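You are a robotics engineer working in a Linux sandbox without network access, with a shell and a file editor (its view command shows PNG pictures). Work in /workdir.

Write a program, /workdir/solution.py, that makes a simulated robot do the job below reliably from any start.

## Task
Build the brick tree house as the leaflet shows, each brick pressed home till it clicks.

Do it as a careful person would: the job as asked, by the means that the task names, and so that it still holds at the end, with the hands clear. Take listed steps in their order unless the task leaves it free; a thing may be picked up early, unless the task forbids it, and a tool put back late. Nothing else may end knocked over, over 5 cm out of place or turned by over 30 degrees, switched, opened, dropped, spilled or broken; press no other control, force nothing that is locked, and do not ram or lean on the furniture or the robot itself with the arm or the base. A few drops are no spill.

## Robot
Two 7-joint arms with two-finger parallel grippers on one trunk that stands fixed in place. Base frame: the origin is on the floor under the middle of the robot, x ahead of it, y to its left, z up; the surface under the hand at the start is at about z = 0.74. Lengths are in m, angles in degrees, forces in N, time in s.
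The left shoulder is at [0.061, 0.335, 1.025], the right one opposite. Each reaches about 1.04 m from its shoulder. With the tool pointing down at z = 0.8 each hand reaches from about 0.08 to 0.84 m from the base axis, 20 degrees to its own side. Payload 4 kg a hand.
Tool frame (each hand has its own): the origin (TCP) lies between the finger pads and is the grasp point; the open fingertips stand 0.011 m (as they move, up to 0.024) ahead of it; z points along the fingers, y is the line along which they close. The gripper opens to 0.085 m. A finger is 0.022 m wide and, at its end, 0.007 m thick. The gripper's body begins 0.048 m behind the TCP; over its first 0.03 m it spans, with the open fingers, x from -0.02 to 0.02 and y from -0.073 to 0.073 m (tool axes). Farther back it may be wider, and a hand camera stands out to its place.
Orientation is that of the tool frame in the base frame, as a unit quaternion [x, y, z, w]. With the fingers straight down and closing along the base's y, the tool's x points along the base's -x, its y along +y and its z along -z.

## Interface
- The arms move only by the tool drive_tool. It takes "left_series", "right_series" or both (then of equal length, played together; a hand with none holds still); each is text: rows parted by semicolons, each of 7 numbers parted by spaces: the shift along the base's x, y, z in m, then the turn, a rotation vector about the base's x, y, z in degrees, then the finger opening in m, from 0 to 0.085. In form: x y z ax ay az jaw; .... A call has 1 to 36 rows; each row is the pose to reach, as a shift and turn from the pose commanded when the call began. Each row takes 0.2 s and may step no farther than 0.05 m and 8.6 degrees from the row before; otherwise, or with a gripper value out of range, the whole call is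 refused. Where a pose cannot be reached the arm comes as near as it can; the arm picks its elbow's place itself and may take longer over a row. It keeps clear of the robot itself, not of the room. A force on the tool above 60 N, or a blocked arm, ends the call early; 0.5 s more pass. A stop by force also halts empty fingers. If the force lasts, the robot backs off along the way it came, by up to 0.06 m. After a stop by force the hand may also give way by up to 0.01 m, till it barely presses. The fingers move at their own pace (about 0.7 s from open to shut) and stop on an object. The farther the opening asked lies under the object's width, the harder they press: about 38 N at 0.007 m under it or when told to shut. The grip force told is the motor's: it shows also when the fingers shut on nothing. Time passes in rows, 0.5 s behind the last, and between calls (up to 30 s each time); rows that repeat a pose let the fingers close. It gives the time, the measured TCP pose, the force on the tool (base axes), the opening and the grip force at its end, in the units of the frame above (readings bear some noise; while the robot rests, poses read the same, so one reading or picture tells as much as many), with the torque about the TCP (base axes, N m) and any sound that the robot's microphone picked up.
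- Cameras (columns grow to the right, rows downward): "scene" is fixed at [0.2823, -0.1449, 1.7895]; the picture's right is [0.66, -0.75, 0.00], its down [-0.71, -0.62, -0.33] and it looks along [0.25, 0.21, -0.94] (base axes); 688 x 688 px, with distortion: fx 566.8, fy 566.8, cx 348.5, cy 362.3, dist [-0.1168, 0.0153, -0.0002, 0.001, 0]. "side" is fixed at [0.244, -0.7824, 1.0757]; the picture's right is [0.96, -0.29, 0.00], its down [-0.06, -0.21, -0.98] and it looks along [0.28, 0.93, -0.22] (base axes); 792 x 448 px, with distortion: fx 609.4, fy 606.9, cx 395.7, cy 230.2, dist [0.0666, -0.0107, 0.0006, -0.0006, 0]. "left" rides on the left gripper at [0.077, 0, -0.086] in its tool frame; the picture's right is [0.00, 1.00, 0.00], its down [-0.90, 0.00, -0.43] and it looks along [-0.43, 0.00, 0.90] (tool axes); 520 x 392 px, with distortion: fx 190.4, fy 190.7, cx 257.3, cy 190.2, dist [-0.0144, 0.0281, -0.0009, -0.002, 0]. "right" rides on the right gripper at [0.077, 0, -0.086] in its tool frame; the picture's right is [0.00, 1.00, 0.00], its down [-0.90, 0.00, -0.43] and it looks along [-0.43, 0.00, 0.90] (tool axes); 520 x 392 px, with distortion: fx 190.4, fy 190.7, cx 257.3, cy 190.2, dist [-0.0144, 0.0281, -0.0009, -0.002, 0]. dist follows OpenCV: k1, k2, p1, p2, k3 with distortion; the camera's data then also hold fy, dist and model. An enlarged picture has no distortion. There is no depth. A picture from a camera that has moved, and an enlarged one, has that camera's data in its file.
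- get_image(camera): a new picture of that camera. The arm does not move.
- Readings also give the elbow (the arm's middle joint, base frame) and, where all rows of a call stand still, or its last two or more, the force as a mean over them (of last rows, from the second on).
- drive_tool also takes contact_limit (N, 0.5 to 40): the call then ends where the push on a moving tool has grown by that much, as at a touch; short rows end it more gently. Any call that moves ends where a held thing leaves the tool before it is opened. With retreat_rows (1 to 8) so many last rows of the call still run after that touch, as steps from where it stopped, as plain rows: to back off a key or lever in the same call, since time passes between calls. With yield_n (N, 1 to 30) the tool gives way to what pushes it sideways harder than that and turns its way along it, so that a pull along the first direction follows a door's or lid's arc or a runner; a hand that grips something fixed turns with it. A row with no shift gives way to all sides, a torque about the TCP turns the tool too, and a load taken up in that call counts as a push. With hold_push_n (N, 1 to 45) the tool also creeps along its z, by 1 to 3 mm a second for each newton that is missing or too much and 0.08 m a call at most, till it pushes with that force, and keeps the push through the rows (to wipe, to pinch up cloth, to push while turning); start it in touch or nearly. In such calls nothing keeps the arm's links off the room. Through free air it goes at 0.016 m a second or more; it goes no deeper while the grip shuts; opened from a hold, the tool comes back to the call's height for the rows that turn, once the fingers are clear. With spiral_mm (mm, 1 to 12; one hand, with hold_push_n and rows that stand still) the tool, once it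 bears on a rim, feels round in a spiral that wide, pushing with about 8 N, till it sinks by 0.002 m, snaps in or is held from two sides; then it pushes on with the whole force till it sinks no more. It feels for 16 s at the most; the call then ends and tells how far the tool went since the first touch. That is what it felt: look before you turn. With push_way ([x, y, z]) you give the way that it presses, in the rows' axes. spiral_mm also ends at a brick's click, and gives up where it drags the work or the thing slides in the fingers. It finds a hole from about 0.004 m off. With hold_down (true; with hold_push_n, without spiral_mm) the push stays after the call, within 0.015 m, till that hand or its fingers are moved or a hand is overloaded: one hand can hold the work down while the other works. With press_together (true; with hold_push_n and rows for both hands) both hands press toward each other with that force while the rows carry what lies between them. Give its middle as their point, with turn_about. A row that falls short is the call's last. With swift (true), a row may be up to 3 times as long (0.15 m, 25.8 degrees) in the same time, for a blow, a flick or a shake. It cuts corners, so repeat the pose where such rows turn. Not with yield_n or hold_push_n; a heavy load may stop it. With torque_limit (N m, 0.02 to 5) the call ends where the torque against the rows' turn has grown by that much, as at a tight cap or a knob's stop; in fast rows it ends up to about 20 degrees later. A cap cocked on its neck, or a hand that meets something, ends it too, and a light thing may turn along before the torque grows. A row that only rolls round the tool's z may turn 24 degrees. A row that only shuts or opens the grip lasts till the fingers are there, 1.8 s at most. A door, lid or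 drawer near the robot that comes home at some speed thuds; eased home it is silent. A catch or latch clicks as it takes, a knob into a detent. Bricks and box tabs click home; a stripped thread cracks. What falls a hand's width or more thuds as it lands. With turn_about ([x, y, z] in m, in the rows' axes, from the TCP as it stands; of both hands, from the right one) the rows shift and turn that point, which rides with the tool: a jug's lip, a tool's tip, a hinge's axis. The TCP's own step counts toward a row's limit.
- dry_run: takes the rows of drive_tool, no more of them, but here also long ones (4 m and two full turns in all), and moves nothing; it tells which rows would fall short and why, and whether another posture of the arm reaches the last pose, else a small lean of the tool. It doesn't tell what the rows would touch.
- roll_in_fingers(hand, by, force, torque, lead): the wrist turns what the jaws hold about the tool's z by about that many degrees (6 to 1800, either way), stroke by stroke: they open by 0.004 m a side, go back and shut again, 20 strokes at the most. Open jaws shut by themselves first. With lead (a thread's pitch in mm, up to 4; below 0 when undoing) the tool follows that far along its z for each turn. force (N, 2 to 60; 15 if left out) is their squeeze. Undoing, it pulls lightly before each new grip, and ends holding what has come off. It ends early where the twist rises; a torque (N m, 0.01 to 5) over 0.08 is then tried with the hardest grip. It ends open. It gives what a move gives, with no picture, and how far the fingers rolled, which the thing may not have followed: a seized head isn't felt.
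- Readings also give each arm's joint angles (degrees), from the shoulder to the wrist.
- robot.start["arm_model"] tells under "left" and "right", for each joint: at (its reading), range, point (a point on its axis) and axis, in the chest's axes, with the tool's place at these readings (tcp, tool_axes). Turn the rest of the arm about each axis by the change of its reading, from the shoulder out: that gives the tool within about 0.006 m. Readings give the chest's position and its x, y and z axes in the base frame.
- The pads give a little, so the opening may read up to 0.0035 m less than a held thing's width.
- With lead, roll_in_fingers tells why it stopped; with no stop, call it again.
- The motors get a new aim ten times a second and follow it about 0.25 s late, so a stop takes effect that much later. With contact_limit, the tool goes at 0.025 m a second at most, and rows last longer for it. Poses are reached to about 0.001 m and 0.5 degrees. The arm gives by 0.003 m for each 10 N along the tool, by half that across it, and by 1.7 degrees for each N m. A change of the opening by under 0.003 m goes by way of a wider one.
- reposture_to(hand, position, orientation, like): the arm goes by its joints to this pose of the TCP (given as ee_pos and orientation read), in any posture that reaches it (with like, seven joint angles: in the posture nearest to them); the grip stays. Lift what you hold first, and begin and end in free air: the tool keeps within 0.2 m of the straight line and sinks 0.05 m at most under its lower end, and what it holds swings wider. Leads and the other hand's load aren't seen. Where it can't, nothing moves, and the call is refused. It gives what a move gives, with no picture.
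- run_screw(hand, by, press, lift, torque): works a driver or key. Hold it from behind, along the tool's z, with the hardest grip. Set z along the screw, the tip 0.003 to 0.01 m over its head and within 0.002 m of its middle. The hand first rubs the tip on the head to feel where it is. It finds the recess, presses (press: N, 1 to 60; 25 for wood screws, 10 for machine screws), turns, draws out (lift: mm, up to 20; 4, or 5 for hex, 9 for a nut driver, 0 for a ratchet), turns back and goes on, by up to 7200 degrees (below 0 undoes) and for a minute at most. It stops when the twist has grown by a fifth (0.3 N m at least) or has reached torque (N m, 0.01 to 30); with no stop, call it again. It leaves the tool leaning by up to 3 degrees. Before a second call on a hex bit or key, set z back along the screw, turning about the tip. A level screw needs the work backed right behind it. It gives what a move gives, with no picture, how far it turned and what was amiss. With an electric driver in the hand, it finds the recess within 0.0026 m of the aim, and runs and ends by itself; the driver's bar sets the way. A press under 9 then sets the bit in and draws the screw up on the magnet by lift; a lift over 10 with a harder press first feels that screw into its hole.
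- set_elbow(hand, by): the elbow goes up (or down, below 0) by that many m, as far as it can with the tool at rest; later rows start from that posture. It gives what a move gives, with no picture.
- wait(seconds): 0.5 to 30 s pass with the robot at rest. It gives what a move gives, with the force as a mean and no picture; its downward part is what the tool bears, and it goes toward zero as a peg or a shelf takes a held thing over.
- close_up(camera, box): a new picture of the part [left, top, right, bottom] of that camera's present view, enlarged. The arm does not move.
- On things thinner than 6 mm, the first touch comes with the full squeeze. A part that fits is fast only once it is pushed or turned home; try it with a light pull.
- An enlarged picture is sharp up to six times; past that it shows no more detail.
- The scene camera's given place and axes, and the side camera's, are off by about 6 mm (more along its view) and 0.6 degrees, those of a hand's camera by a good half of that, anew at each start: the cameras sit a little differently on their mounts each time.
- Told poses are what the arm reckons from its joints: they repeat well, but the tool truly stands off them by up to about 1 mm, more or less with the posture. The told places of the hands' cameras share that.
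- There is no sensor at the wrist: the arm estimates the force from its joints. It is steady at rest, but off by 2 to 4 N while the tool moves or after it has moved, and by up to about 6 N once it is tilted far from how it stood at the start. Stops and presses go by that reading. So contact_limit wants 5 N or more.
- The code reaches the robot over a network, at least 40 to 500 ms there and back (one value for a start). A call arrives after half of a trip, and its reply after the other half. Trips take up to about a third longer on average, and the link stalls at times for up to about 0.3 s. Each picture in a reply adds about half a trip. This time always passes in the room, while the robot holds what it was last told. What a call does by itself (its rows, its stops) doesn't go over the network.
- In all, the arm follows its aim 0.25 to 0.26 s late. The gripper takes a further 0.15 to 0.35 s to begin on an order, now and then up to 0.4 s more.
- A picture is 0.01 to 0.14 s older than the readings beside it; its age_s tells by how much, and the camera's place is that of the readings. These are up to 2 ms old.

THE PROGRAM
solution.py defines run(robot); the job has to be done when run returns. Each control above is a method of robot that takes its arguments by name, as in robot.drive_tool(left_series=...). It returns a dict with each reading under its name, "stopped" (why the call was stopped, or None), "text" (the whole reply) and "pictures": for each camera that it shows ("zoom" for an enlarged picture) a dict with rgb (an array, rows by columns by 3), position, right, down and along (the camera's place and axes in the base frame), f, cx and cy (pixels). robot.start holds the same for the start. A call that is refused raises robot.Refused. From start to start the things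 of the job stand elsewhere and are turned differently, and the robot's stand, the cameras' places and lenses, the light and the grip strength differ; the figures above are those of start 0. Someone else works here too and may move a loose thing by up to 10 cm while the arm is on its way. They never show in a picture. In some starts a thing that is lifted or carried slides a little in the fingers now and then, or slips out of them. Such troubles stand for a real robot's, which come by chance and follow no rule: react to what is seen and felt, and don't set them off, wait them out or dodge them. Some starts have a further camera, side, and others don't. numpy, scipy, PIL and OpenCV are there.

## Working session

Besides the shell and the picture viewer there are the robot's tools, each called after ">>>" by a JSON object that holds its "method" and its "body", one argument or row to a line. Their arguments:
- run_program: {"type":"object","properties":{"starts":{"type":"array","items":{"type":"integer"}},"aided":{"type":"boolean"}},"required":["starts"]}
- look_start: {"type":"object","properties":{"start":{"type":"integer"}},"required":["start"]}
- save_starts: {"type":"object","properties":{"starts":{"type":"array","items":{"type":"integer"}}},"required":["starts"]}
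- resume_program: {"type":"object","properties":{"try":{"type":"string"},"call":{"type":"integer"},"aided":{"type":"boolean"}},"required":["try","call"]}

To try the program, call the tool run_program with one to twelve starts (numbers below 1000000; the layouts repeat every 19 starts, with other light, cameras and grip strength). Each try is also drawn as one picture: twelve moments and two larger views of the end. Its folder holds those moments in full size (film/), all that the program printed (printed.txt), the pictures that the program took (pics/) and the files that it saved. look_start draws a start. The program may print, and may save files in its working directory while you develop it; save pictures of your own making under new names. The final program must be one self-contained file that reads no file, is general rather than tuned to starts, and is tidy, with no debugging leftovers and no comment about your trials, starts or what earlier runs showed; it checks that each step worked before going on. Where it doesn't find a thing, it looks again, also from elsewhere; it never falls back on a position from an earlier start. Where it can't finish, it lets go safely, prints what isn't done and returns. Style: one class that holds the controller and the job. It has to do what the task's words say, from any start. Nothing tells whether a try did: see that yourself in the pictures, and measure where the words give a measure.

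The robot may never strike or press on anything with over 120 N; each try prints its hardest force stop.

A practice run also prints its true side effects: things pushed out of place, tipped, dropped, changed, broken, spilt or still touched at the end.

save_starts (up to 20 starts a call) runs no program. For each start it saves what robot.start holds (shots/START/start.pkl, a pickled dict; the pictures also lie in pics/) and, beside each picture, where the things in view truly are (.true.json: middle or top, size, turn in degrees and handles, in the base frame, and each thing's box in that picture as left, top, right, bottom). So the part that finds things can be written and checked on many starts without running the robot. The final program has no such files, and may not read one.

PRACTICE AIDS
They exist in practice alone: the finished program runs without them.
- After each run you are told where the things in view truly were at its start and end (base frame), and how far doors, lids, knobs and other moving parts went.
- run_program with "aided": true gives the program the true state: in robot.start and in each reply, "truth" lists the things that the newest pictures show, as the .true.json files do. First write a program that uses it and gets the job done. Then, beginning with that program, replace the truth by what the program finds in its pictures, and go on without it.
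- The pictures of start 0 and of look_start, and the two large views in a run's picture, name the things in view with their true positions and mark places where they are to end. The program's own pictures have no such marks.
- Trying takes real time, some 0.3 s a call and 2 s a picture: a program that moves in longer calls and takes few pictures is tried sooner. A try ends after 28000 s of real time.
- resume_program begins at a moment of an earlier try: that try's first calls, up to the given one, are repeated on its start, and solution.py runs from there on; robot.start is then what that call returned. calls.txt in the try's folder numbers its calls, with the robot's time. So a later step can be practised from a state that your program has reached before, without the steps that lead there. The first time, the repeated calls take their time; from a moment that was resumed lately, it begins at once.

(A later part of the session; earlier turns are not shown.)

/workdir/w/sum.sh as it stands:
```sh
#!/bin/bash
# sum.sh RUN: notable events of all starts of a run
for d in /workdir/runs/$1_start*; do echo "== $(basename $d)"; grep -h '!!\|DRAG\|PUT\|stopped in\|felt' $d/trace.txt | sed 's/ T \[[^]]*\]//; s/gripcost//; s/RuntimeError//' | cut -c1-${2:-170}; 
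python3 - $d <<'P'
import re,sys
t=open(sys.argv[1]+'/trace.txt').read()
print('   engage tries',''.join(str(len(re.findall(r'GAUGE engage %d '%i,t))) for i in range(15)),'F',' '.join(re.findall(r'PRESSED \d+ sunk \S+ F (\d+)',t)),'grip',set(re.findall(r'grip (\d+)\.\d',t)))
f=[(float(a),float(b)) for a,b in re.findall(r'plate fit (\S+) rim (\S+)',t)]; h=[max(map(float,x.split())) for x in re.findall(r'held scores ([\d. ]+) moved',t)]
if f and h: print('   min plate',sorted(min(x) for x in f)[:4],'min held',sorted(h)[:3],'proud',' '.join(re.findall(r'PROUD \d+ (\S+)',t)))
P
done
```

>>> {"method": "run_program", "body": {
  "starts": [777708,320151,925739,448517,861825,923390,813991,662087,38200,581882,312205,810184]
}}

```text
start 777708: the program ran to its end; ended at 637 s after 455 calls; force stops 0; side effects: none; picture: runs/031_start777708/film.png
truly, at the start (base frame, m): green base plate middle [0.593, 0.019, 0.756], turned -95.0 degrees; brown two-by-two brick middle [0.615, 0.409, 0.763], turned -118.0 degrees; brown two-by-two brick middle [0.521, 0.395, 0.763], turned 26.0 degrees; brown two-by-two brick middle [0.683, -0.064, 0.763], turned -110.0 degrees; brown two-by-two brick middle [0.784, 0.284, 0.763], turned 0.0 degrees; orange two-by-eight building plate middle [0.746, 0.138, 0.756], turned 82.0 degrees; red two-by-four brick middle [0.758, -0.038, 0.763], turned -17.0 degrees; brown two-by-two brick middle [0.826, 0.34, 0.763], turned -21.0 degrees; yellow two-by-two brick middle [0.527, 0.175, 0.763], turned -106.0 degrees; red two-by-two brick middle [0.462, -0.192, 0.752], turned -148.0 degrees; brown two-by-two brick middle [0.462, 0.322, 0.752], turned 13.0 degrees; blue two-by-two sloped brick middle [0.597, 0.162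, 0.763], turned -147.0 degrees; blue two-by-two sloped brick middle [0.467, 0.022, 0.757], turned -90.0 degrees; green two-by-six brick middle [0.741, 0.029, 0.763], turned -10.0 degrees; light green two-by-four brick middle [0.569, -0.19, 0.763], turned -140.0 degrees; green two-by-two brick middle [0.491, -0.055, 0.763], turned 62.0 degrees
truly, at the end (base frame, m): green base plate middle [0.592, 0.015, 0.756], turned -94.0 degrees; brown two-by-two brick middle [0.596, 0.063, 0.833], turned 176.0 degrees; brown two-by-two brick middle [0.595, 0.063, 0.769], turned -94.0 degrees; brown two-by-two brick middle [0.588, -0.033, 0.769], turned -4.0 degrees; brown two-by-two brick middle [0.595, 0.063, 0.788], turned -94.0 degrees; orange two-by-eight building plate middle [0.592, 0.015, 0.801], turned 86.0 degrees; red two-by-four brick middle [0.59, -0.017, 0.814], turned -94.0 degrees; brown two-by-two brick middle [0.595, 0.063, 0.814], turned -94.0 degrees; yellow two-by-two brick middle [0.589, -0.033, 0.833], turned 176.0 degrees; red two-by-two brick middle [0.591, -0.001, 0.833], turned 176.0 degrees; brown two-by-two brick middle [0.588, -0.033, 0.788], turned -94.0 degrees; blue two-by-two sloped brick middle [0.589, -0.033, 0.852], turned -94.0 degrees; blue two-by-two sloped brick middle [0.591, -0.001, 0.852], turned 86.0 degrees; green two-by-six brick middle [0.596, 0.063, 0.852], turned -94.0 degrees; light green two-by-four brick middle [0.596, 0.063, 0.872], turned -94.0 degrees; green two-by-two brick middle [0.596, 0.062, 0.891], turned -4.0 degrees
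All parts of the tree house are built in.
real 1203 cpu 105 sim 637 pics 85 calls 455

start 320151: the program ran to its end; ended at 778 s after 526 calls; force stops 0; side effects: none; picture: runs/031_start320151/film.png
truly, at the start (base frame, m): green base plate middle [0.54, 0.252, 0.756], turned 4.0 degrees; brown two-by-two brick middle [0.733, 0.566, 0.763], turned -52.0 degrees; brown two-by-two brick middle [0.748, 0.258, 0.763], turned -56.0 degrees; brown two-by-two brick middle [0.704, -0.243, 0.763], turned -16.0 degrees; brown two-by-two brick middle [0.829, 0.206, 0.763], turned 75.0 degrees; orange two-by-eight building plate middle [0.617, -0.264, 0.756], turned -97.0 degrees; red two-by-four brick middle [0.477, -0.036, 0.761], turned -50.0 degrees; brown two-by-two brick middle [0.461, 0.115, 0.752], turned 5.0 degrees; yellow two-by-two brick middle [0.713, 0.353, 0.763], turned -13.0 degrees; red two-by-two brick middle [0.765, -0.064, 0.763], turned 96.0 degrees; brown two-by-two brick middle [0.566, 0.54, 0.763], turned -101.0 degrees; blue two-by-two sloped brick middle [0.493, 0.369, 0.763], turned -120.0 degrees; blue two-by-two sloped brick middle [0.684, -0.16, 0.763], turned 161.0 degrees; green two-by-six brick middle [0.734, 0.088, 0.763], turned -34.0 degrees; light green two-by-four brick middle [0.542, 0.098, 0.763], turned 126.0 degrees; green two-by-two brick middle [0.617, 0.027, 0.763], turned -28.0 degrees
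truly, at the end (base frame, m): green base plate middle [0.583, 0.248, 0.756], turned 4.0 degrees; brown two-by-two brick middle [0.631, 0.251, 0.788], turned -86.0 degrees; brown two-by-two brick middle [0.536, 0.245, 0.788], turned -86.0 degrees; brown two-by-two brick middle [0.631, 0.251, 0.833], turned 94.0 degrees; brown two-by-two brick middle [0.631, 0.251, 0.814], turned 94.0 degrees; orange two-by-eight building plate middle [0.583, 0.248, 0.801], turned 4.0 degrees; red two-by-four brick middle [0.551, 0.246, 0.814], turned 4.0 degrees; brown two-by-two brick middle [0.631, 0.251, 0.769], turned 4.0 degrees; yellow two-by-two brick middle [0.536, 0.245, 0.833], turned 4.0 degrees; red two-by-two brick middle [0.567, 0.247, 0.833], turned -176.0 degrees; brown two-by-two brick middle [0.536, 0.245, 0.769], turned 94.0 degrees; blue two-by-two sloped brick middle [0.536, 0.245, 0.852], turned -176.0 degrees; blue two-by-two sloped brick middle [0.568, 0.247, 0.852], turned 4.0 degrees; green two-by-six brick middle [0.631, 0.251, 0.852], turned 4.0 degrees; light green two-by-four brick middle [0.631, 0.251, 0.872], turned -176.0 degrees; green two-by-two brick middle [0.631, 0.251, 0.891], turned 4.0 degrees
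All parts of the tree house are built in.
real 1288 cpu 123 sim 778 pics 92 calls 526

start 925739: the program ran to its end; ended at 778 s after 480 calls; force stops 0; side effects: none; picture: runs/031_start925739/film.png
truly, at the start (base frame, m): green base plate middle [0.493, 0.126, 0.756], turned 6.0 degrees; brown two-by-two brick middle [0.469, 0.231, 0.757], turned -7.0 degrees; brown two-by-two brick middle [0.705, 0.366, 0.763], turned -33.0 degrees; brown two-by-two brick middle [0.753, -0.092, 0.763], turned -100.0 degrees; brown two-by-two brick middle [0.566, 0.58, 0.763], turned -100.0 degrees; orange two-by-eight building plate middle [0.708, -0.253, 0.756], turned 116.0 degrees; red two-by-four brick middle [0.621, -0.211, 0.763], turned 106.0 degrees; brown two-by-two brick middle [0.647, 0.567, 0.763], turned 156.0 degrees; yellow two-by-two brick middle [0.465, 0.383, 0.752], turned 105.0 degrees; red two-by-two brick middle [0.465, 0.027, 0.757], turned -171.0 degrees; brown two-by-two brick middle [0.534, 0.355, 0.763], turned -81.0 degrees; blue two-by-two sloped brick middle [0.743, 0.511, 0.763], turned -102.0 degrees; blue two-by-two sloped brick middle [0.792, 0.184, 0.763], turned 139.0 degrees; green two-by-six brick middle [0.565, 0.246, 0.763], turned 166.0 degrees; light green two-by-four brick middle [0.83, 0.074, 0.763], turned 112.0 degrees; green two-by-two brick middle [0.699, 0.259, 0.763], turned 97.0 degrees
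truly, at the end (base frame, m): green base plate middle [0.587, 0.133, 0.756], turned 6.0 degrees; brown two-by-two brick middle [0.635, 0.138, 0.814], turned -174.0 degrees; brown two-by-two brick middle [0.539, 0.128, 0.769], turned -174.0 degrees; brown two-by-two brick middle [0.635, 0.138, 0.833], turned -84.0 degrees; brown two-by-two brick middle [0.635, 0.138, 0.788], turned -174.0 degrees; orange two-by-eight building plate middle [0.587, 0.133, 0.801], turned -174.0 degrees; red two-by-four brick middle [0.555, 0.13, 0.814], turned 6.0 degrees; brown two-by-two brick middle [0.539, 0.128, 0.788], turned 96.0 degrees; yellow two-by-two brick middle [0.539, 0.128, 0.833], turned 96.0 degrees; red two-by-two brick middle [0.571, 0.131, 0.833], turned 6.0 degrees; brown two-by-two brick middle [0.635, 0.138, 0.769], turned -84.0 degrees; blue two-by-two sloped brick middle [0.539, 0.128, 0.852], turned -174.0 degrees; blue two-by-two sloped brick middle [0.571, 0.131, 0.853], turned 6.0 degrees; green two-by-six brick middle [0.635, 0.138, 0.852], turned -174.0 degrees; light green two-by-four brick middle [0.635, 0.138, 0.872], turned -174.0 degrees; green two-by-two brick middle [0.635, 0.137, 0.891], turned 96.0 degrees
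Trying again: the brown 2x2 is not between the fingers.
All parts of the tree house are built in.
real 1338 cpu 106 sim 778 pics 88 calls 480

start 448517: the program ran to its end; ended at 827 s after 458 calls; force stops 0; side effects: none; picture: runs/031_start448517/film.png
truly, at the start (base frame, m): green base plate middle [0.656, 0.232, 0.756], turned -76.0 degrees; brown two-by-two brick middle [0.46, 0.556, 0.756], turned -55.0 degrees; brown two-by-two brick middle [0.467, 0.471, 0.758], turned -118.0 degrees; brown two-by-two brick middle [0.661, -0.153, 0.763], turned 44.0 degrees; brown two-by-two brick middle [0.559, 0.397, 0.763], turned 133.0 degrees; orange two-by-eight building plate middle [0.743, 0.052, 0.756], turned -130.0 degrees; red two-by-four brick middle [0.792, 0.19, 0.763], turned -134.0 degrees; brown two-by-two brick middle [0.734, 0.401, 0.763], turned -48.0 degrees; yellow two-by-two brick middle [0.635, 0.52, 0.763], turned -60.0 degrees; red two-by-two brick middle [0.466, -0.057, 0.757], turned 92.0 degrees; brown two-by-two brick middle [0.812, 0.368, 0.763], turned -32.0 degrees; blue two-by-two sloped brick middle [0.768, 0.472, 0.763], turned 2.0 degrees; blue two-by-two sloped brick middle [0.637, -0.079, 0.763], turned 25.0 degrees; green two-by-six brick middle [0.49, 0.167, 0.763], turned -19.0 degrees; light green two-by-four brick middle [0.521, -0.05, 0.763], turned 90.0 degrees; green two-by-two brick middle [0.569, -0.167, 0.763], turned -135.0 degrees
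truly, at the end (base frame, m): green base plate middle [0.657, 0.228, 0.756], turned -78.0 degrees; brown two-by-two brick middle [0.647, 0.275, 0.833], turned 12.0 degrees; brown two-by-two brick middle [0.647, 0.275, 0.788], turned -168.0 degrees; brown two-by-two brick middle [0.647, 0.275, 0.814], turned 12.0 degrees; brown two-by-two brick middle [0.667, 0.181, 0.769], turned 102.0 degrees; orange two-by-eight building plate middle [0.657, 0.228, 0.801], turned -78.0 degrees; red two-by-four brick middle [0.664, 0.196, 0.814], turned 102.0 degrees; brown two-by-two brick middle [0.647, 0.275, 0.769], turned -168.0 degrees; yellow two-by-two brick middle [0.667, 0.181, 0.833], turned -168.0 degrees; red two-by-two brick middle [0.661, 0.212, 0.833], turned 12.0 degrees; brown two-by-two brick middle [0.667, 0.181, 0.788], turned -78.0 degrees; blue two-by-two sloped brick middle [0.667, 0.181, 0.852], turned -78.0 degrees; blue two-by-two sloped brick middle [0.661, 0.212, 0.852], turned 102.0 degrees; green two-by-six brick middle [0.647, 0.275, 0.852], turned -78.0 degrees; light green two-by-four brick middle [0.647, 0.275, 0.872], turned 102.0 degrees; green two-by-two brick middle [0.647, 0.275, 0.891], turned -168.0 degrees
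All parts of the tree house are built in.
real 1323 cpu 102 sim 827 pics 83 calls 458

start 861825: the program ran to its end; ended at 755 s after 501 calls; force stops 0; side effects: none; picture: runs/031_start861825/film.png
truly, at the start (base frame, m): green base plate middle [0.516, 0.204, 0.756], turned -34.0 degrees; brown two-by-two brick middle [0.521, 0.353, 0.763], turned -30.0 degrees; brown two-by-two brick middle [0.532, 0.598, 0.763], turned 23.0 degrees; brown two-by-two brick middle [0.764, 0.218, 0.763], turned -107.0 degrees; brown two-by-two brick middle [0.513, 0.534, 0.763], turned 150.0 degrees; orange two-by-eight building plate middle [0.601, -0.161, 0.756], turned -113.0 degrees; red two-by-four brick middle [0.672, 0.151, 0.763], turned 113.0 degrees; brown two-by-two brick middle [0.768, 0.515, 0.763], turned -67.0 degrees; yellow two-by-two brick middle [0.708, 0.339, 0.763], turned 111.0 degrees; red two-by-two brick middle [0.483, 0.041, 0.763], turned -163.0 degrees; brown two-by-two brick middle [0.769, 0.664, 0.763], turned 9.0 degrees; blue two-by-two sloped brick middle [0.532, 0.67, 0.763], turned 2.0 degrees; blue two-by-two sloped brick middle [0.662, 0.012, 0.763], turned 138.0 degrees; green two-by-six brick middle [0.616, 0.613, 0.763], turned -55.0 degrees; light green two-by-four brick middle [0.797, -0.091, 0.763], turned 89.0 degrees; green two-by-two brick middle [0.69, -0.186, 0.763], turned -74.0 degrees
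truly, at the end (base frame, m): green base plate middle [0.587, 0.196, 0.756], turned -34.0 degrees; brown two-by-two brick middle [0.627, 0.169, 0.769], turned -34.0 degrees; brown two-by-two brick middle [0.627, 0.169, 0.788], turned -34.0 degrees; brown two-by-two brick middle [0.548, 0.223, 0.788], turned -124.0 degrees; brown two-by-two brick middle [0.548, 0.223, 0.769], turned 56.0 degrees; orange two-by-eight building plate middle [0.587, 0.196, 0.801], turned -34.0 degrees; red two-by-four brick middle [0.614, 0.178, 0.814], turned 146.0 degrees; brown two-by-two brick middle [0.548, 0.223, 0.814], turned -124.0 degrees; yellow two-by-two brick middle [0.627, 0.169, 0.833], turned 56.0 degrees; red two-by-two brick middle [0.6, 0.187, 0.833], turned -124.0 degrees; brown two-by-two brick middle [0.548, 0.223, 0.833], turned -34.0 degrees; blue two-by-two sloped brick middle [0.627, 0.169, 0.852], turned -34.0 degrees; blue two-by-two sloped brick middle [0.601, 0.187, 0.852], turned 146.0 degrees; green two-by-six brick middle [0.548, 0.223, 0.852], turned -34.0 degrees; light green two-by-four brick middle [0.548, 0.223, 0.872], turned 146.0 degrees; green two-by-two brick middle [0.548, 0.223, 0.891], turned -124.0 degrees
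All parts of the tree house are built in.
real 1283 cpu 116 sim 755 pics 91 calls 501

start 923390: the program ran to its end; ended at 813 s after 501 calls; force stops 0; side effects: none; picture: runs/031_start923390/film.png
truly, at the start (base frame, m): green base plate middle [0.458, 0.05, 0.753], turned 80.0 degrees; brown two-by-two brick middle [0.74, 0.469, 0.763], turned 111.0 degrees; brown two-by-two brick middle [0.681, 0.293, 0.763], turned -106.0 degrees; brown two-by-two brick middle [0.463, -0.092, 0.752], turned 73.0 degrees; brown two-by-two brick middle [0.714, 0.091, 0.763], turned -60.0 degrees; orange two-by-eight building plate middle [0.785, -0.201, 0.756], turned 29.0 degrees; red two-by-four brick middle [0.719, 0.201, 0.763], turned 71.0 degrees; brown two-by-two brick middle [0.789, 0.179, 0.763], turned 78.0 degrees; yellow two-by-two brick middle [0.577, 0.243, 0.763], turned -80.0 degrees; red two-by-two brick middle [0.562, 0.044, 0.763], turned 90.0 degrees; brown two-by-two brick middle [0.487, 0.333, 0.763], turned -4.0 degrees; blue two-by-two sloped brick middle [0.803, 0.501, 0.763], turned -120.0 degrees; blue two-by-two sloped brick middle [0.628, -0.269, 0.763], turned 117.0 degrees; green two-by-six brick middle [0.645, 0.524, 0.763], turned -8.0 degrees; light green two-by-four brick middle [0.596, -0.02, 0.763], turned -87.0 degrees; green two-by-two brick middle [0.598, 0.13, 0.763], turned 62.0 degrees
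truly, at the end (base frame, m): green base plate middle [0.548, 0.012, 0.756], turned 83.0 degrees; brown two-by-two brick middle [0.542, -0.036, 0.788], turned -7.0 degrees; brown two-by-two brick middle [0.542, -0.036, 0.769], turned 173.0 degrees; brown two-by-two brick middle [0.554, 0.06, 0.814], turned 83.0 degrees; brown two-by-two brick middle [0.554, 0.06, 0.788], turned -97.0 degrees; orange two-by-eight building plate middle [0.548, 0.012, 0.801], turned 83.0 degrees; red two-by-four brick middle [0.545, -0.02, 0.814], turned -97.0 degrees; brown two-by-two brick middle [0.554, 0.06, 0.833], turned -7.0 degrees; yellow two-by-two brick middle [0.543, -0.036, 0.833], turned -97.0 degrees; red two-by-two brick middle [0.547, -0.004, 0.833], turned -97.0 degrees; brown two-by-two brick middle [0.554, 0.06, 0.769], turned -97.0 degrees; blue two-by-two sloped brick middle [0.547, -0.004, 0.852], turned 83.0 degrees; blue two-by-two sloped brick middle [0.543, -0.036, 0.852], turned -97.0 degrees; green two-by-six brick middle [0.554, 0.06, 0.852], turned -97.0 degrees; light green two-by-four brick middle [0.554, 0.06, 0.872], turned -97.0 degrees; green two-by-two brick middle [0.554, 0.06, 0.891], turned -7.0 degrees
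Trying again: the red 2x2 is not between the fingers.
All parts of the tree house are built in.
real 1331 cpu 123 sim 813 pics 84 calls 501

start 813991: the program ran to its end; ended at 705 s after 479 calls; force stops 0; side effects: none; picture: runs/031_start813991/film.png
truly, at the start (base frame, m): green base plate middle [0.843, 0.024, 0.755], turned -137.0 degrees; brown two-by-two brick middle [0.469, 0.312, 0.758], turned -126.0 degrees; brown two-by-two brick middle [0.664, 0.574, 0.763], turned -114.0 degrees; brown two-by-two brick middle [0.704, 0.063, 0.763], turned 126.0 degrees; brown two-by-two brick middle [0.761, 0.222, 0.763], turned 26.0 degrees; orange two-by-eight building plate middle [0.718, -0.155, 0.756], turned -154.0 degrees; red two-by-four brick middle [0.497, 0.171, 0.763], turned -147.0 degrees; brown two-by-two brick middle [0.632, 0.16, 0.763], turned 89.0 degrees; yellow two-by-two brick middle [0.533, 0.534, 0.763], turned 83.0 degrees; red two-by-two brick middle [0.611, -0.235, 0.763], turned -107.0 degrees; brown two-by-two brick middle [0.492, 0.448, 0.763], turned 81.0 degrees; blue two-by-two sloped brick middle [0.588, 0.228, 0.763], turned 155.0 degrees; blue two-by-two sloped brick middle [0.595, -0.162, 0.763], turned 83.0 degrees; green two-by-six brick middle [0.797, 0.574, 0.763], turned -98.0 degrees; light green two-by-four brick middle [0.61, 0.099, 0.763], turned 85.0 degrees; green two-by-two brick middle [0.487, -0.152, 0.763], turned 114.0 degrees
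truly, at the end (base frame, m): green base plate middle [0.62, 0.033, 0.756], turned -139.0 degrees; brown two-by-two brick middle [0.656, 0.064, 0.833], turned -139.0 degrees; brown two-by-two brick middle [0.584, 0.001, 0.788], turned -139.0 degrees; brown two-by-two brick middle [0.584, 0.001, 0.769], turned -139.0 degrees; brown two-by-two brick middle [0.656, 0.064, 0.814], turned 41.0 degrees; orange two-by-eight building plate middle [0.62, 0.033, 0.801], turned -139.0 degrees; red two-by-four brick middle [0.596, 0.012, 0.814], turned -139.0 degrees; brown two-by-two brick middle [0.656, 0.064, 0.788], turned -139.0 degrees; yellow two-by-two brick middle [0.584, 0.001, 0.833], turned 131.0 degrees; red two-by-two brick middle [0.608, 0.022, 0.833], turned -139.0 degrees; brown two-by-two brick middle [0.656, 0.064, 0.769], turned 131.0 degrees; blue two-by-two sloped brick middle [0.584, 0.001, 0.852], turned -139.0 degrees; blue two-by-two sloped brick middle [0.608, 0.022, 0.853], turned 41.0 degrees; green two-by-six brick middle [0.656, 0.064, 0.852], turned 41.0 degrees; light green two-by-four brick middle [0.656, 0.064, 0.872], turned 41.0 degrees; green two-by-two brick middle [0.656, 0.064, 0.891], turned -139.0 degrees
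All parts of the tree house are built in.
real 1233 cpu 126 sim 704 pics 82 calls 479

start 662087: the program ran to its end; ended at 674 s after 451 calls; force stops 0; side effects: none; picture: runs/031_start662087/film.png
truly, at the start (base frame, m): green base plate middle [0.616, 0.091, 0.756], turned 91.0 degrees; brown two-by-two brick middle [0.478, 0.363, 0.763], turned -149.0 degrees; brown two-by-two brick middle [0.55, 0.508, 0.763], turned 167.0 degrees; brown two-by-two brick middle [0.522, -0.025, 0.763], turned -175.0 degrees; brown two-by-two brick middle [0.632, 0.431, 0.763], turned 67.0 degrees; orange two-by-eight building plate middle [0.787, -0.293, 0.756], turned -39.0 degrees; red two-by-four brick middle [0.61, -0.098, 0.763], turned 86.0 degrees; brown two-by-two brick middle [0.707, 0.183, 0.763], turned -35.0 degrees; yellow two-by-two brick middle [0.505, 0.207, 0.763], turned -141.0 degrees; red two-by-two brick middle [0.755, -0.103, 0.763], turned -65.0 degrees; brown two-by-two brick middle [0.464, 0.279, 0.758], turned -175.0 degrees; blue two-by-two sloped brick middle [0.791, 0.472, 0.763], turned 33.0 degrees; blue two-by-two sloped brick middle [0.469, -0.03, 0.757], turned 3.0 degrees; green two-by-six brick middle [0.57, 0.277, 0.763], turned -5.0 degrees; light green two-by-four brick middle [0.634, -0.228, 0.763], turned -63.0 degrees; green two-by-two brick middle [0.741, 0.08, 0.763], turned -62.0 degrees
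truly, at the end (base frame, m): green base plate middle [0.614, 0.088, 0.756], turned 93.0 degrees; brown two-by-two brick middle [0.612, 0.136, 0.769], turned -177.0 degrees; brown two-by-two brick middle [0.612, 0.136, 0.814], turned 2.0 degrees; brown two-by-two brick middle [0.617, 0.04, 0.788], turned 93.0 degrees; brown two-by-two brick middle [0.617, 0.04, 0.769], turned 3.0 degrees; orange two-by-eight building plate middle [0.614, 0.088, 0.801], turned 93.0 degrees; red two-by-four brick middle [0.616, 0.056, 0.814], turned 93.0 degrees; brown two-by-two brick middle [0.612, 0.136, 0.788], turned -87.0 degrees; yellow two-by-two brick middle [0.617, 0.04, 0.833], turned -177.0 degrees; red two-by-two brick middle [0.615, 0.072, 0.833], turned 2.0 degrees; brown two-by-two brick middle [0.612, 0.136, 0.833], turned 92.0 degrees; blue two-by-two sloped brick middle [0.617, 0.04, 0.852], turned -87.0 degrees; blue two-by-two sloped brick middle [0.615, 0.072, 0.852], turned 92.0 degrees; green two-by-six brick middle [0.612, 0.136, 0.852], turned -87.0 degrees; light green two-by-four brick middle [0.612, 0.136, 0.872], turned 93.0 degrees; green two-by-two brick middle [0.613, 0.136, 0.891], turned -87.0 degrees
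All parts of the tree house are built in.
real 1158 cpu 92 sim 674 pics 80 calls 451

start 38200: the program ran to its end; ended at 807 s after 483 calls; force stops 0; side effects: none; picture: runs/031_start38200/film.png
truly, at the start (base frame, m): green base plate middle [0.536, 0.155, 0.756], turned -123.0 degrees; brown two-by-two brick middle [0.502, 0.518, 0.763], turned -9.0 degrees; brown two-by-two brick middle [0.494, 0.427, 0.763], turned 119.0 degrees; brown two-by-two brick middle [0.813, -0.068, 0.763], turned -150.0 degrees; brown two-by-two brick middle [0.691, 0.348, 0.763], turned -23.0 degrees; orange two-by-eight building plate middle [0.634, -0.275, 0.756], turned -165.0 degrees; red two-by-four brick middle [0.604, -0.113, 0.763], turned 160.0 degrees; brown two-by-two brick middle [0.522, 0.366, 0.763], turned 124.0 degrees; yellow two-by-two brick middle [0.649, 0.499, 0.763], turned -19.0 degrees; red two-by-two brick middle [0.578, -0.202, 0.763], turned -63.0 degrees; brown two-by-two brick middle [0.707, 0.235, 0.763], turned 112.0 degrees; blue two-by-two sloped brick middle [0.791, 0.31, 0.763], turned -74.0 degrees; blue two-by-two sloped brick middle [0.461, -0.064, 0.752], turned 117.0 degrees; green two-by-six brick middle [0.819, 0.179, 0.763], turned -105.0 degrees; light green two-by-four brick middle [0.791, -0.154, 0.763], turned -169.0 degrees; green two-by-two brick middle [0.738, 0.099, 0.763], turned -165.0 degrees
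truly, at the end (base frame, m): green base plate middle [0.58, 0.143, 0.756], turned -122.0 degrees; brown two-by-two brick middle [0.606, 0.184, 0.769], turned 58.0 degrees; brown two-by-two brick middle [0.606, 0.184, 0.788], turned 148.0 degrees; brown two-by-two brick middle [0.606, 0.184, 0.833], turned -122.0 degrees; brown two-by-two brick middle [0.555, 0.102, 0.769], turned -122.0 degrees; orange two-by-eight building plate middle [0.58, 0.143, 0.801], turned -122.0 degrees; red two-by-four brick middle [0.564, 0.116, 0.814], turned -122.0 degrees; brown two-by-two brick middle [0.555, 0.102, 0.788], turned 58.0 degrees; yellow two-by-two brick middle [0.555, 0.102, 0.833], turned -122.0 degrees; red two-by-two brick middle [0.572, 0.13, 0.833], turned -122.0 degrees; brown two-by-two brick middle [0.606, 0.184, 0.814], turned 148.0 degrees; blue two-by-two sloped brick middle [0.572, 0.129, 0.852], turned 58.0 degrees; blue two-by-two sloped brick middle [0.555, 0.102, 0.852], turned -122.0 degrees; green two-by-six brick middle [0.606, 0.184, 0.852], turned 58.0 degrees; light green two-by-four brick middle [0.606, 0.184, 0.872], turned -122.0 degrees; green two-by-two brick middle [0.605, 0.184, 0.891], turned -122.0 degrees
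Trying again: the red 2x2 is not between the fingers.
All parts of the tree house are built in.
real 1282 cpu 110 sim 807 pics 83 calls 483

start 581882: the program ran to its end; ended at 834 s after 603 calls; force stops 1, the hardest at 60 N; side effects: none; picture: runs/031_start581882/film.png
truly, at the start (base frame, m): green base plate middle [0.686, 0.196, 0.756], turned 97.0 degrees; brown two-by-two brick middle [0.63, 0.541, 0.763], turned 16.0 degrees; brown two-by-two brick middle [0.557, 0.578, 0.763], turned -101.0 degrees; brown two-by-two brick middle [0.651, -0.224, 0.763], turned 24.0 degrees; brown two-by-two brick middle [0.808, 0.179, 0.763], turned -146.0 degrees; orange two-by-eight building plate middle [0.764, 0.003, 0.756], turned -72.0 degrees; red two-by-four brick middle [0.685, -0.146, 0.763], turned 105.0 degrees; brown two-by-two brick middle [0.751, 0.472, 0.763], turned -166.0 degrees; yellow two-by-two brick middle [0.543, 0.207, 0.763], turned 72.0 degrees; red two-by-two brick middle [0.468, -0.027, 0.756], turned -115.0 degrees; brown two-by-two brick middle [0.581, 0.327, 0.763], turned 111.0 degrees; blue two-by-two sloped brick middle [0.477, 0.496, 0.759], turned -37.0 degrees; blue two-by-two sloped brick middle [0.829, 0.113, 0.763], turned 92.0 degrees; green two-by-six brick middle [0.523, 0.418, 0.763], turned 179.0 degrees; light green two-by-four brick middle [0.757, -0.257, 0.763], turned -122.0 degrees; green two-by-two brick middle [0.58, -0.035, 0.763], turned -93.0 degrees
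truly, at the end (base frame, m): green base plate middle [0.689, 0.196, 0.756], turned 96.0 degrees; brown two-by-two brick middle [0.695, 0.148, 0.769], turned -84.0 degrees; brown two-by-two brick middle [0.684, 0.244, 0.769], turned 96.0 degrees; brown two-by-two brick middle [0.684, 0.244, 0.833], turned 97.0 degrees; brown two-by-two brick middle [0.684, 0.244, 0.814], turned -173.0 degrees; orange two-by-eight building plate middle [0.689, 0.196, 0.801], turned -84.0 degrees; red two-by-four brick middle [0.693, 0.164, 0.814], turned 96.0 degrees; brown two-by-two brick middle [0.684, 0.244, 0.788], turned 96.0 degrees; yellow two-by-two brick middle [0.695, 0.148, 0.833], turned 6.0 degrees; red two-by-two brick middle [0.691, 0.18, 0.833], turned -173.0 degrees; brown two-by-two brick middle [0.695, 0.148, 0.788], turned 6.0 degrees; blue two-by-two sloped brick middle [0.691, 0.18, 0.852], turned 97.0 degrees; blue two-by-two sloped brick middle [0.695, 0.148, 0.852], turned -84.0 degrees; green two-by-six brick middle [0.684, 0.244, 0.852], turned 97.0 degrees; light green two-by-four brick middle [0.684, 0.244, 0.872], turned -83.0 degrees; green two-by-two brick middle [0.684, 0.244, 0.891], turned -173.0 degrees
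Trying again: the brown 2x2 doesn't stand in its place.
All parts of the tree house are built in.
real 1479 cpu 132 sim 834 pics 97 calls 603

start 312205: the program ran to its end; ended at 729 s after 500 calls; force stops 0; side effects: none; picture: runs/031_start312205/film.png
truly, at the start (base frame, m): green base plate middle [0.619, 0.203, 0.756], turned 90.0 degrees; brown two-by-two brick middle [0.741, 0.41, 0.763], turned -78.0 degrees; brown two-by-two brick middle [0.491, 0.421, 0.763], turned 138.0 degrees; brown two-by-two brick middle [0.565, 0.007, 0.763], turned -121.0 degrees; brown two-by-two brick middle [0.699, 0.253, 0.763], turned -87.0 degrees; orange two-by-eight building plate middle [0.807, -0.014, 0.756], turned -53.0 degrees; red two-by-four brick middle [0.787, -0.157, 0.763], turned -179.0 degrees; brown two-by-two brick middle [0.817, 0.555, 0.763], turned -125.0 degrees; yellow two-by-two brick middle [0.713, 0.187, 0.763], turned 123.0 degrees; red two-by-two brick middle [0.572, -0.159, 0.763], turned 17.0 degrees; brown two-by-two brick middle [0.52, 0.61, 0.763], turned -159.0 degrees; blue two-by-two sloped brick middle [0.615, 0.357, 0.763], turned 178.0 degrees; blue two-by-two sloped brick middle [0.49, -0.044, 0.763], turned -6.0 degrees; green two-by-six brick middle [0.496, 0.273, 0.763], turned -146.0 degrees; light green two-by-four brick middle [0.714, 0.114, 0.763], turned 60.0 degrees; green two-by-two brick middle [0.471, 0.162, 0.757], turned 177.0 degrees
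truly, at the end (base frame, m): green base plate middle [0.617, 0.204, 0.756], turned 91.0 degrees; brown two-by-two brick middle [0.618, 0.156, 0.769], turned -179.0 degrees; brown two-by-two brick middle [0.617, 0.252, 0.769], turned 91.0 degrees; brown two-by-two brick middle [0.618, 0.156, 0.788], turned -179.0 degrees; brown two-by-two brick middle [0.617, 0.252, 0.814], turned -179.0 degrees; orange two-by-eight building plate middle [0.617, 0.204, 0.801], turned -89.0 degrees; red two-by-four brick middle [0.618, 0.172, 0.814], turned -89.0 degrees; brown two-by-two brick middle [0.617, 0.252, 0.833], turned -179.0 degrees; yellow two-by-two brick middle [0.618, 0.156, 0.833], turned 1.0 degrees; red two-by-two brick middle [0.618, 0.188, 0.833], turned 1.0 degrees; brown two-by-two brick middle [0.617, 0.252, 0.788], turned -179.0 degrees; blue two-by-two sloped brick middle [0.618, 0.188, 0.852], turned 91.0 degrees; blue two-by-two sloped brick middle [0.618, 0.156, 0.852], turned -89.0 degrees; green two-by-six brick middle [0.617, 0.252, 0.852], turned 91.0 degrees; light green two-by-four brick middle [0.617, 0.252, 0.872], turned -89.0 degrees; green two-by-two brick middle [0.617, 0.251, 0.891], turned 91.0 degrees
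All parts of the tree house are built in.
real 1299 cpu 106 sim 729 pics 89 calls 500

start 810184: the program ran to its end; ended at 655 s after 485 calls; force stops 0; side effects: none; picture: runs/031_start810184/film.png
truly, at the start (base frame, m): green base plate middle [0.724, 0.251, 0.756], turned 8.0 degrees; brown two-by-two brick middle [0.453, 0.305, 0.757], turned -124.0 degrees; brown two-by-two brick middle [0.557, 0.648, 0.763], turned 5.0 degrees; brown two-by-two brick middle [0.784, 0.058, 0.763], turned 83.0 degrees; brown two-by-two brick middle [0.651, 0.561, 0.763], turned 177.0 degrees; orange two-by-eight building plate middle [0.626, 0.102, 0.756], turned 86.0 degrees; red two-by-four brick middle [0.507, 0.005, 0.763], turned 132.0 degrees; brown two-by-two brick middle [0.559, 0.223, 0.763], turned 122.0 degrees; yellow two-by-two brick middle [0.717, 0.454, 0.763], turned 77.0 degrees; red two-by-two brick middle [0.487, 0.133, 0.763], turned 35.0 degrees; brown two-by-two brick middle [0.546, 0.307, 0.763], turned 46.0 degrees; blue two-by-two sloped brick middle [0.57, 0.467, 0.763], turned -159.0 degrees; blue two-by-two sloped brick middle [0.554, -0.089, 0.763], turned -64.0 degrees; green two-by-six brick middle [0.512, 0.399, 0.763], turned 101.0 degrees; light green two-by-four brick middle [0.627, -0.156, 0.763], turned -10.0 degrees; green two-by-two brick middle [0.783, -0.076, 0.763], turned 27.0 degrees
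truly, at the end (base frame, m): green base plate middle [0.65, 0.229, 0.756], turned 9.0 degrees; brown two-by-two brick middle [0.698, 0.236, 0.833], turned -81.0 degrees; brown two-by-two brick middle [0.698, 0.236, 0.769], turned 9.0 degrees; brown two-by-two brick middle [0.698, 0.236, 0.814], turned 99.0 degrees; brown two-by-two brick middle [0.603, 0.222, 0.769], turned -171.0 degrees; orange two-by-eight building plate middle [0.65, 0.229, 0.801], turned -171.0 degrees; red two-by-four brick middle [0.619, 0.224, 0.814], turned -171.0 degrees; brown two-by-two brick middle [0.698, 0.236, 0.788], turned -171.0 degrees; yellow two-by-two brick middle [0.603, 0.222, 0.833], turned 99.0 degrees; red two-by-two brick middle [0.634, 0.227, 0.833], turned 99.0 degrees; brown two-by-two brick middle [0.603, 0.222, 0.788], turned 99.0 degrees; blue two-by-two sloped brick middle [0.603, 0.222, 0.852], turned -171.0 degrees; blue two-by-two sloped brick middle [0.635, 0.227, 0.852], turned 9.0 degrees; green two-by-six brick middle [0.698, 0.236, 0.852], turned -171.0 degrees; light green two-by-four brick middle [0.698, 0.236, 0.872], turned 9.0 degrees; green two-by-two brick middle [0.697, 0.236, 0.891], turned 99.0 degrees
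Trying again: the brown 2x2 is not between the fingers.
All parts of the tree house are built in.
real 1148 cpu 120 sim 655 pics 85 calls 485
```

```bash
cd /workdir/w; ./sum.sh 031 150 | grep -v 'PUT\|drive drag\|DRAG base'; cd ../runs/031_start581882; n=$(grep -n "doesn't stand" trace.txt | head -1 | cut -d: -f1); sed -n "$((n-75)),$((n+25))p" trace.txt | cut -c1-215
```

```text
== 031_start312205
  294 c189    PRESSED 4 sunk 4.1 F 21 grip 19.8 !! NO CLICK
  298 c194    !! TAMP
  351 c232    PRESSED 5 sunk 9.4 F 21 grip 18.4 !! NO CLICK
  356 c237    !! TAMP
   engage tries 211121141141311 F 10 17 16 12 21 25 21 26 15 12 16 11 16 18 17 23 12 grip {'10', '18', '21', '19', '17', '16', '11', '20'}
   min plate [0.6, 0.6, 0.61, 0.61] min held [0.62, 0.62, 0.63] proud -0.22 -0.26 -0.29 -0.88 3.50 1.04 -0.00 -0.33 -1.06 1.04 0.75 -0.84 -0.33 0.75 -0.53 -0.80 -0.90
== 031_start320151
   engage tries 112112412314112 F 26 11 20 12 22 29 21 13 13 18 24 12 11 21 16 grip {'31', '32'}
   min plate [0.55, 0.59, 0.59, 0.59] min held [0.65, 0.65, 0.66] proud 0.30 -0.70 -0.27 -0.21 0.77 0.42 -0.26 0.55 -0.26 -0.02 -0.33 -0.34 0.30 0.33 -0.55
== 031_start38200
  467 c275  !! drive ('the red 2x2 is not between the fingers')
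  467 c275    FREE red 2x2 0.0224 [571.2 130.3 879.8] stopped in row 13 (right hand): the held thing left the tool; the commanded pose is now the meas
  646 c390  DRAG green 2x6@[820 179 761] tilt0 yaw75 m0.77 [-53.6  45.    0. ]
   engage tries 111111113111131 F 13 24 23 17 22 24 18 18 22 17 9 18 12 27 15 grip {'25', '22', '21'}
   min plate [0.49, 0.49, 0.5, 0.51] min held [0.68, 0.69, 0.71] proud -0.40 -0.09 -0.35 1.14 0.40 0.14 -0.39 0.12 0.43 -1.17 -0.73 -1.25 -0.15 0.14 -1.83
== 031_start448517
   engage tries 111111111112411 F 11 17 11 14 26 22 13 12 12 12 21 22 16 25 12 grip {'25', '24', '29', '28', '23'}
   min plate [0.65, 0.68, 0.7, 0.7] min held [0.68, 0.7, 0.72] proud -0.43 0.14 -0.46 -0.09 0.25 -0.00 -0.47 0.17 0.29 -0.53 -0.46 0.44 -0.72 -0.18 -0.38
== 031_start581882
  225 c142    !! TAMP
  536 c371    PRESSED 9 sunk 0.6 F 49 grip 31.8 !! NO CLICK
  540 c376    !! TAMP
  558 c390    PRESSED 9 sunk -3.6 F 47 grip 31.5 !! NO CLICK
  570 c400    PROUD 9 !! None scores ['0.75', '0.75'] clicks 10 real 1096 cpu 107
  825 c595     drive press left to [674.1 245.5 871.6] err [ 9.7  0.1 34.2] 2.3deg F [-1.0, 0.8, 0.2] w 0.0316 J  stopped in row 1 (left hand): the fo
   engage tries 112111111241111 F 19 13 13 30 23 23 13 13 14 49 47 10 23 9 14 19 41 grip {'37', '38', '32', '29', '31'}
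   min plate [0.58, 0.6, 0.63, 0.64] min held [0.59, 0.59, 0.63] proud 0.37 0.15 3.26 0.01 0.62 1.18 -0.08 -0.84 0.98 1.59 3.35 !! 0.45 1.09 -1.21 0.25 0.22 -0.42
== 031_start662087
   engage tries 111311111111114 F 18 16 16 18 21 21 29 14 10 13 20 11 20 22 21 grip {'18', '19', '20', '22'}
   min plate [0.54, 0.55, 0.6, 0.6] min held [0.63, 0.63, 0.64] proud -0.22 -0.07 0.04 -0.30 0.64 -0.63 -0.70 0.51 -0.38 -0.87 -0.37 0.74 -0.64 -1.45 -0.36
== 031_start777708
   engage tries 111121114141231 F 10 29 22 14 23 29 19 22 25 11 26 10 25 22 12 grip {'28', '29'}
   min plate [0.51, 0.53, 0.56, 0.58] min held [0.54, 0.57, 0.57] proud 0.40 0.13 -0.08 0.63 1.61 0.02 -1.21 1.45 2.03 -0.98 0.42 0.70 -0.59 -0.11 -0.69
== 031_start810184
  219 c135  !! drive ('the brown 2x2 is not between the fingers')
   engage tries 111111112131112 F 12 12 9 14 20 22 14 10 16 19 18 9 14 22 13 grip {'24', '23', '22'}
   min plate [0.56, 0.56, 0.56, 0.57] min held [0.58, 0.6, 0.63] proud 0.12 0.34 1.30 0.75 0.19 0.89 -0.58 -0.05 0.68 0.78 -0.50 -0.45 1.09 1.28 1.85
== 031_start813991
   engage tries 121111111111112 F 12 11 12 14 23 25 12 11 11 13 14 8 12 21 10 grip {'40', '33', '34', '32'}
   min plate [0.6, 0.63, 0.65, 0.66] min held [0.65, 0.67, 0.69] proud 0.91 1.43 1.85 1.86 1.09 1.14 1.06 0.23 1.27 0.70 -0.70 0.03 1.22 0.40 0.29
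== 031_start861825
   engage tries 122111111122412 F 12 26 13 14 24 22 20 11 17 12 18 28 24 25 12 grip {'29', '30', '28', '35'}
   min plate [0.53, 0.54, 0.54, 0.55] min held [0.58, 0.6, 0.61] proud 0.76 0.54 0.89 1.09 1.50 0.82 -0.24 1.33 1.98 -0.93 0.67 1.75 0.20 0.36 -0.84
== 031_start923390
  546 c321  !! drive ('the red 2x2 is not between the fingers')
  546 c321    FREE red 2x2 0.0223 [547.8  80.6 891.7] stopped in row 10 (left hand): the held thing left the tool; the commanded pose is now the measu
   engage tries 111111121131111 F 21 24 27 16 26 27 22 11 10 23 16 13 17 20 11 grip {'31', '33', '32'}
   min plate [0.58, 0.59, 0.59, 0.59] min held [0.62, 0.68, 0.68] proud -0.02 0.12 -0.08 1.88 1.56 -0.02 -0.64 0.99 1.54 -0.51 -0.94 1.06 -1.05 -0.40 -1.00
== 031_start925739
  391 c224  !! drive ('the brown 2x2 is not between the fingers')
   engage tries 111121431121122 F 23 10 10 11 22 27 14 12 11 14 21 11 14 24 10 grip {'27', '26', '32'}
   min plate [0.52, 0.54, 0.57, 0.57] min held [0.64, 0.65, 0.65] proud 0.15 -0.48 -0.62 -0.61 -0.25 0.30 0.20 0.27 -0.03 -0.39 -0.81 0.52 0.61 0.53 -0.60sed: invalid option -- '7'
Usage: sed [OPTION]... {script-only-if-no-other-script} [input-file]...

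  -n, --quiet, --silent
                 suppress automatic printing of pattern space
      --debug
                 annotate program execution
  -e script, --expression=script
                 add the script to the commands to be executed
  -f script-file, --file=script-file
                 add the contents of script-file to the commands to be executed
  --follow-symlinks
                 follow symlinks when processing in place
  -i[SUFFIX], --in-place[=SUFFIX]
                 edit files in place (makes backup if SUFFIX supplied)
  -l N, --line-length=N
                 specify the desired line-wrap length for the 'l' command
  --posix
                 disable all GNU extensions.
  -E, -r, --regexp-extended
                 use extended regular expressions in the script
                 (for portability use POSIX -E).
  -s, --separate
                 consider files as separate rather than as a single,
                 continuous long stream.
      --sandbox
                 operate in sandbox mode (disable e/r/w commands).
  -u, --unbuffered
                 load minimal amounts of data from the input files and flush
                 the output buffers more often
  -z, --null-data
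                 separate lines by NUL characters
      --help     display this help and exit
      --version  output version information and exit

If no -e, --expression, -f, or --file option is given, then the first
non-option argument is taken as the sed script to interpret.  All
remaining arguments are names of input files; if no input files are
specified, then the standard input is read.

GNU sed home page: <https://www.gnu.org/software/sed/>.
General help using GNU software: <https://www.gnu.org/gethelp/>.
```

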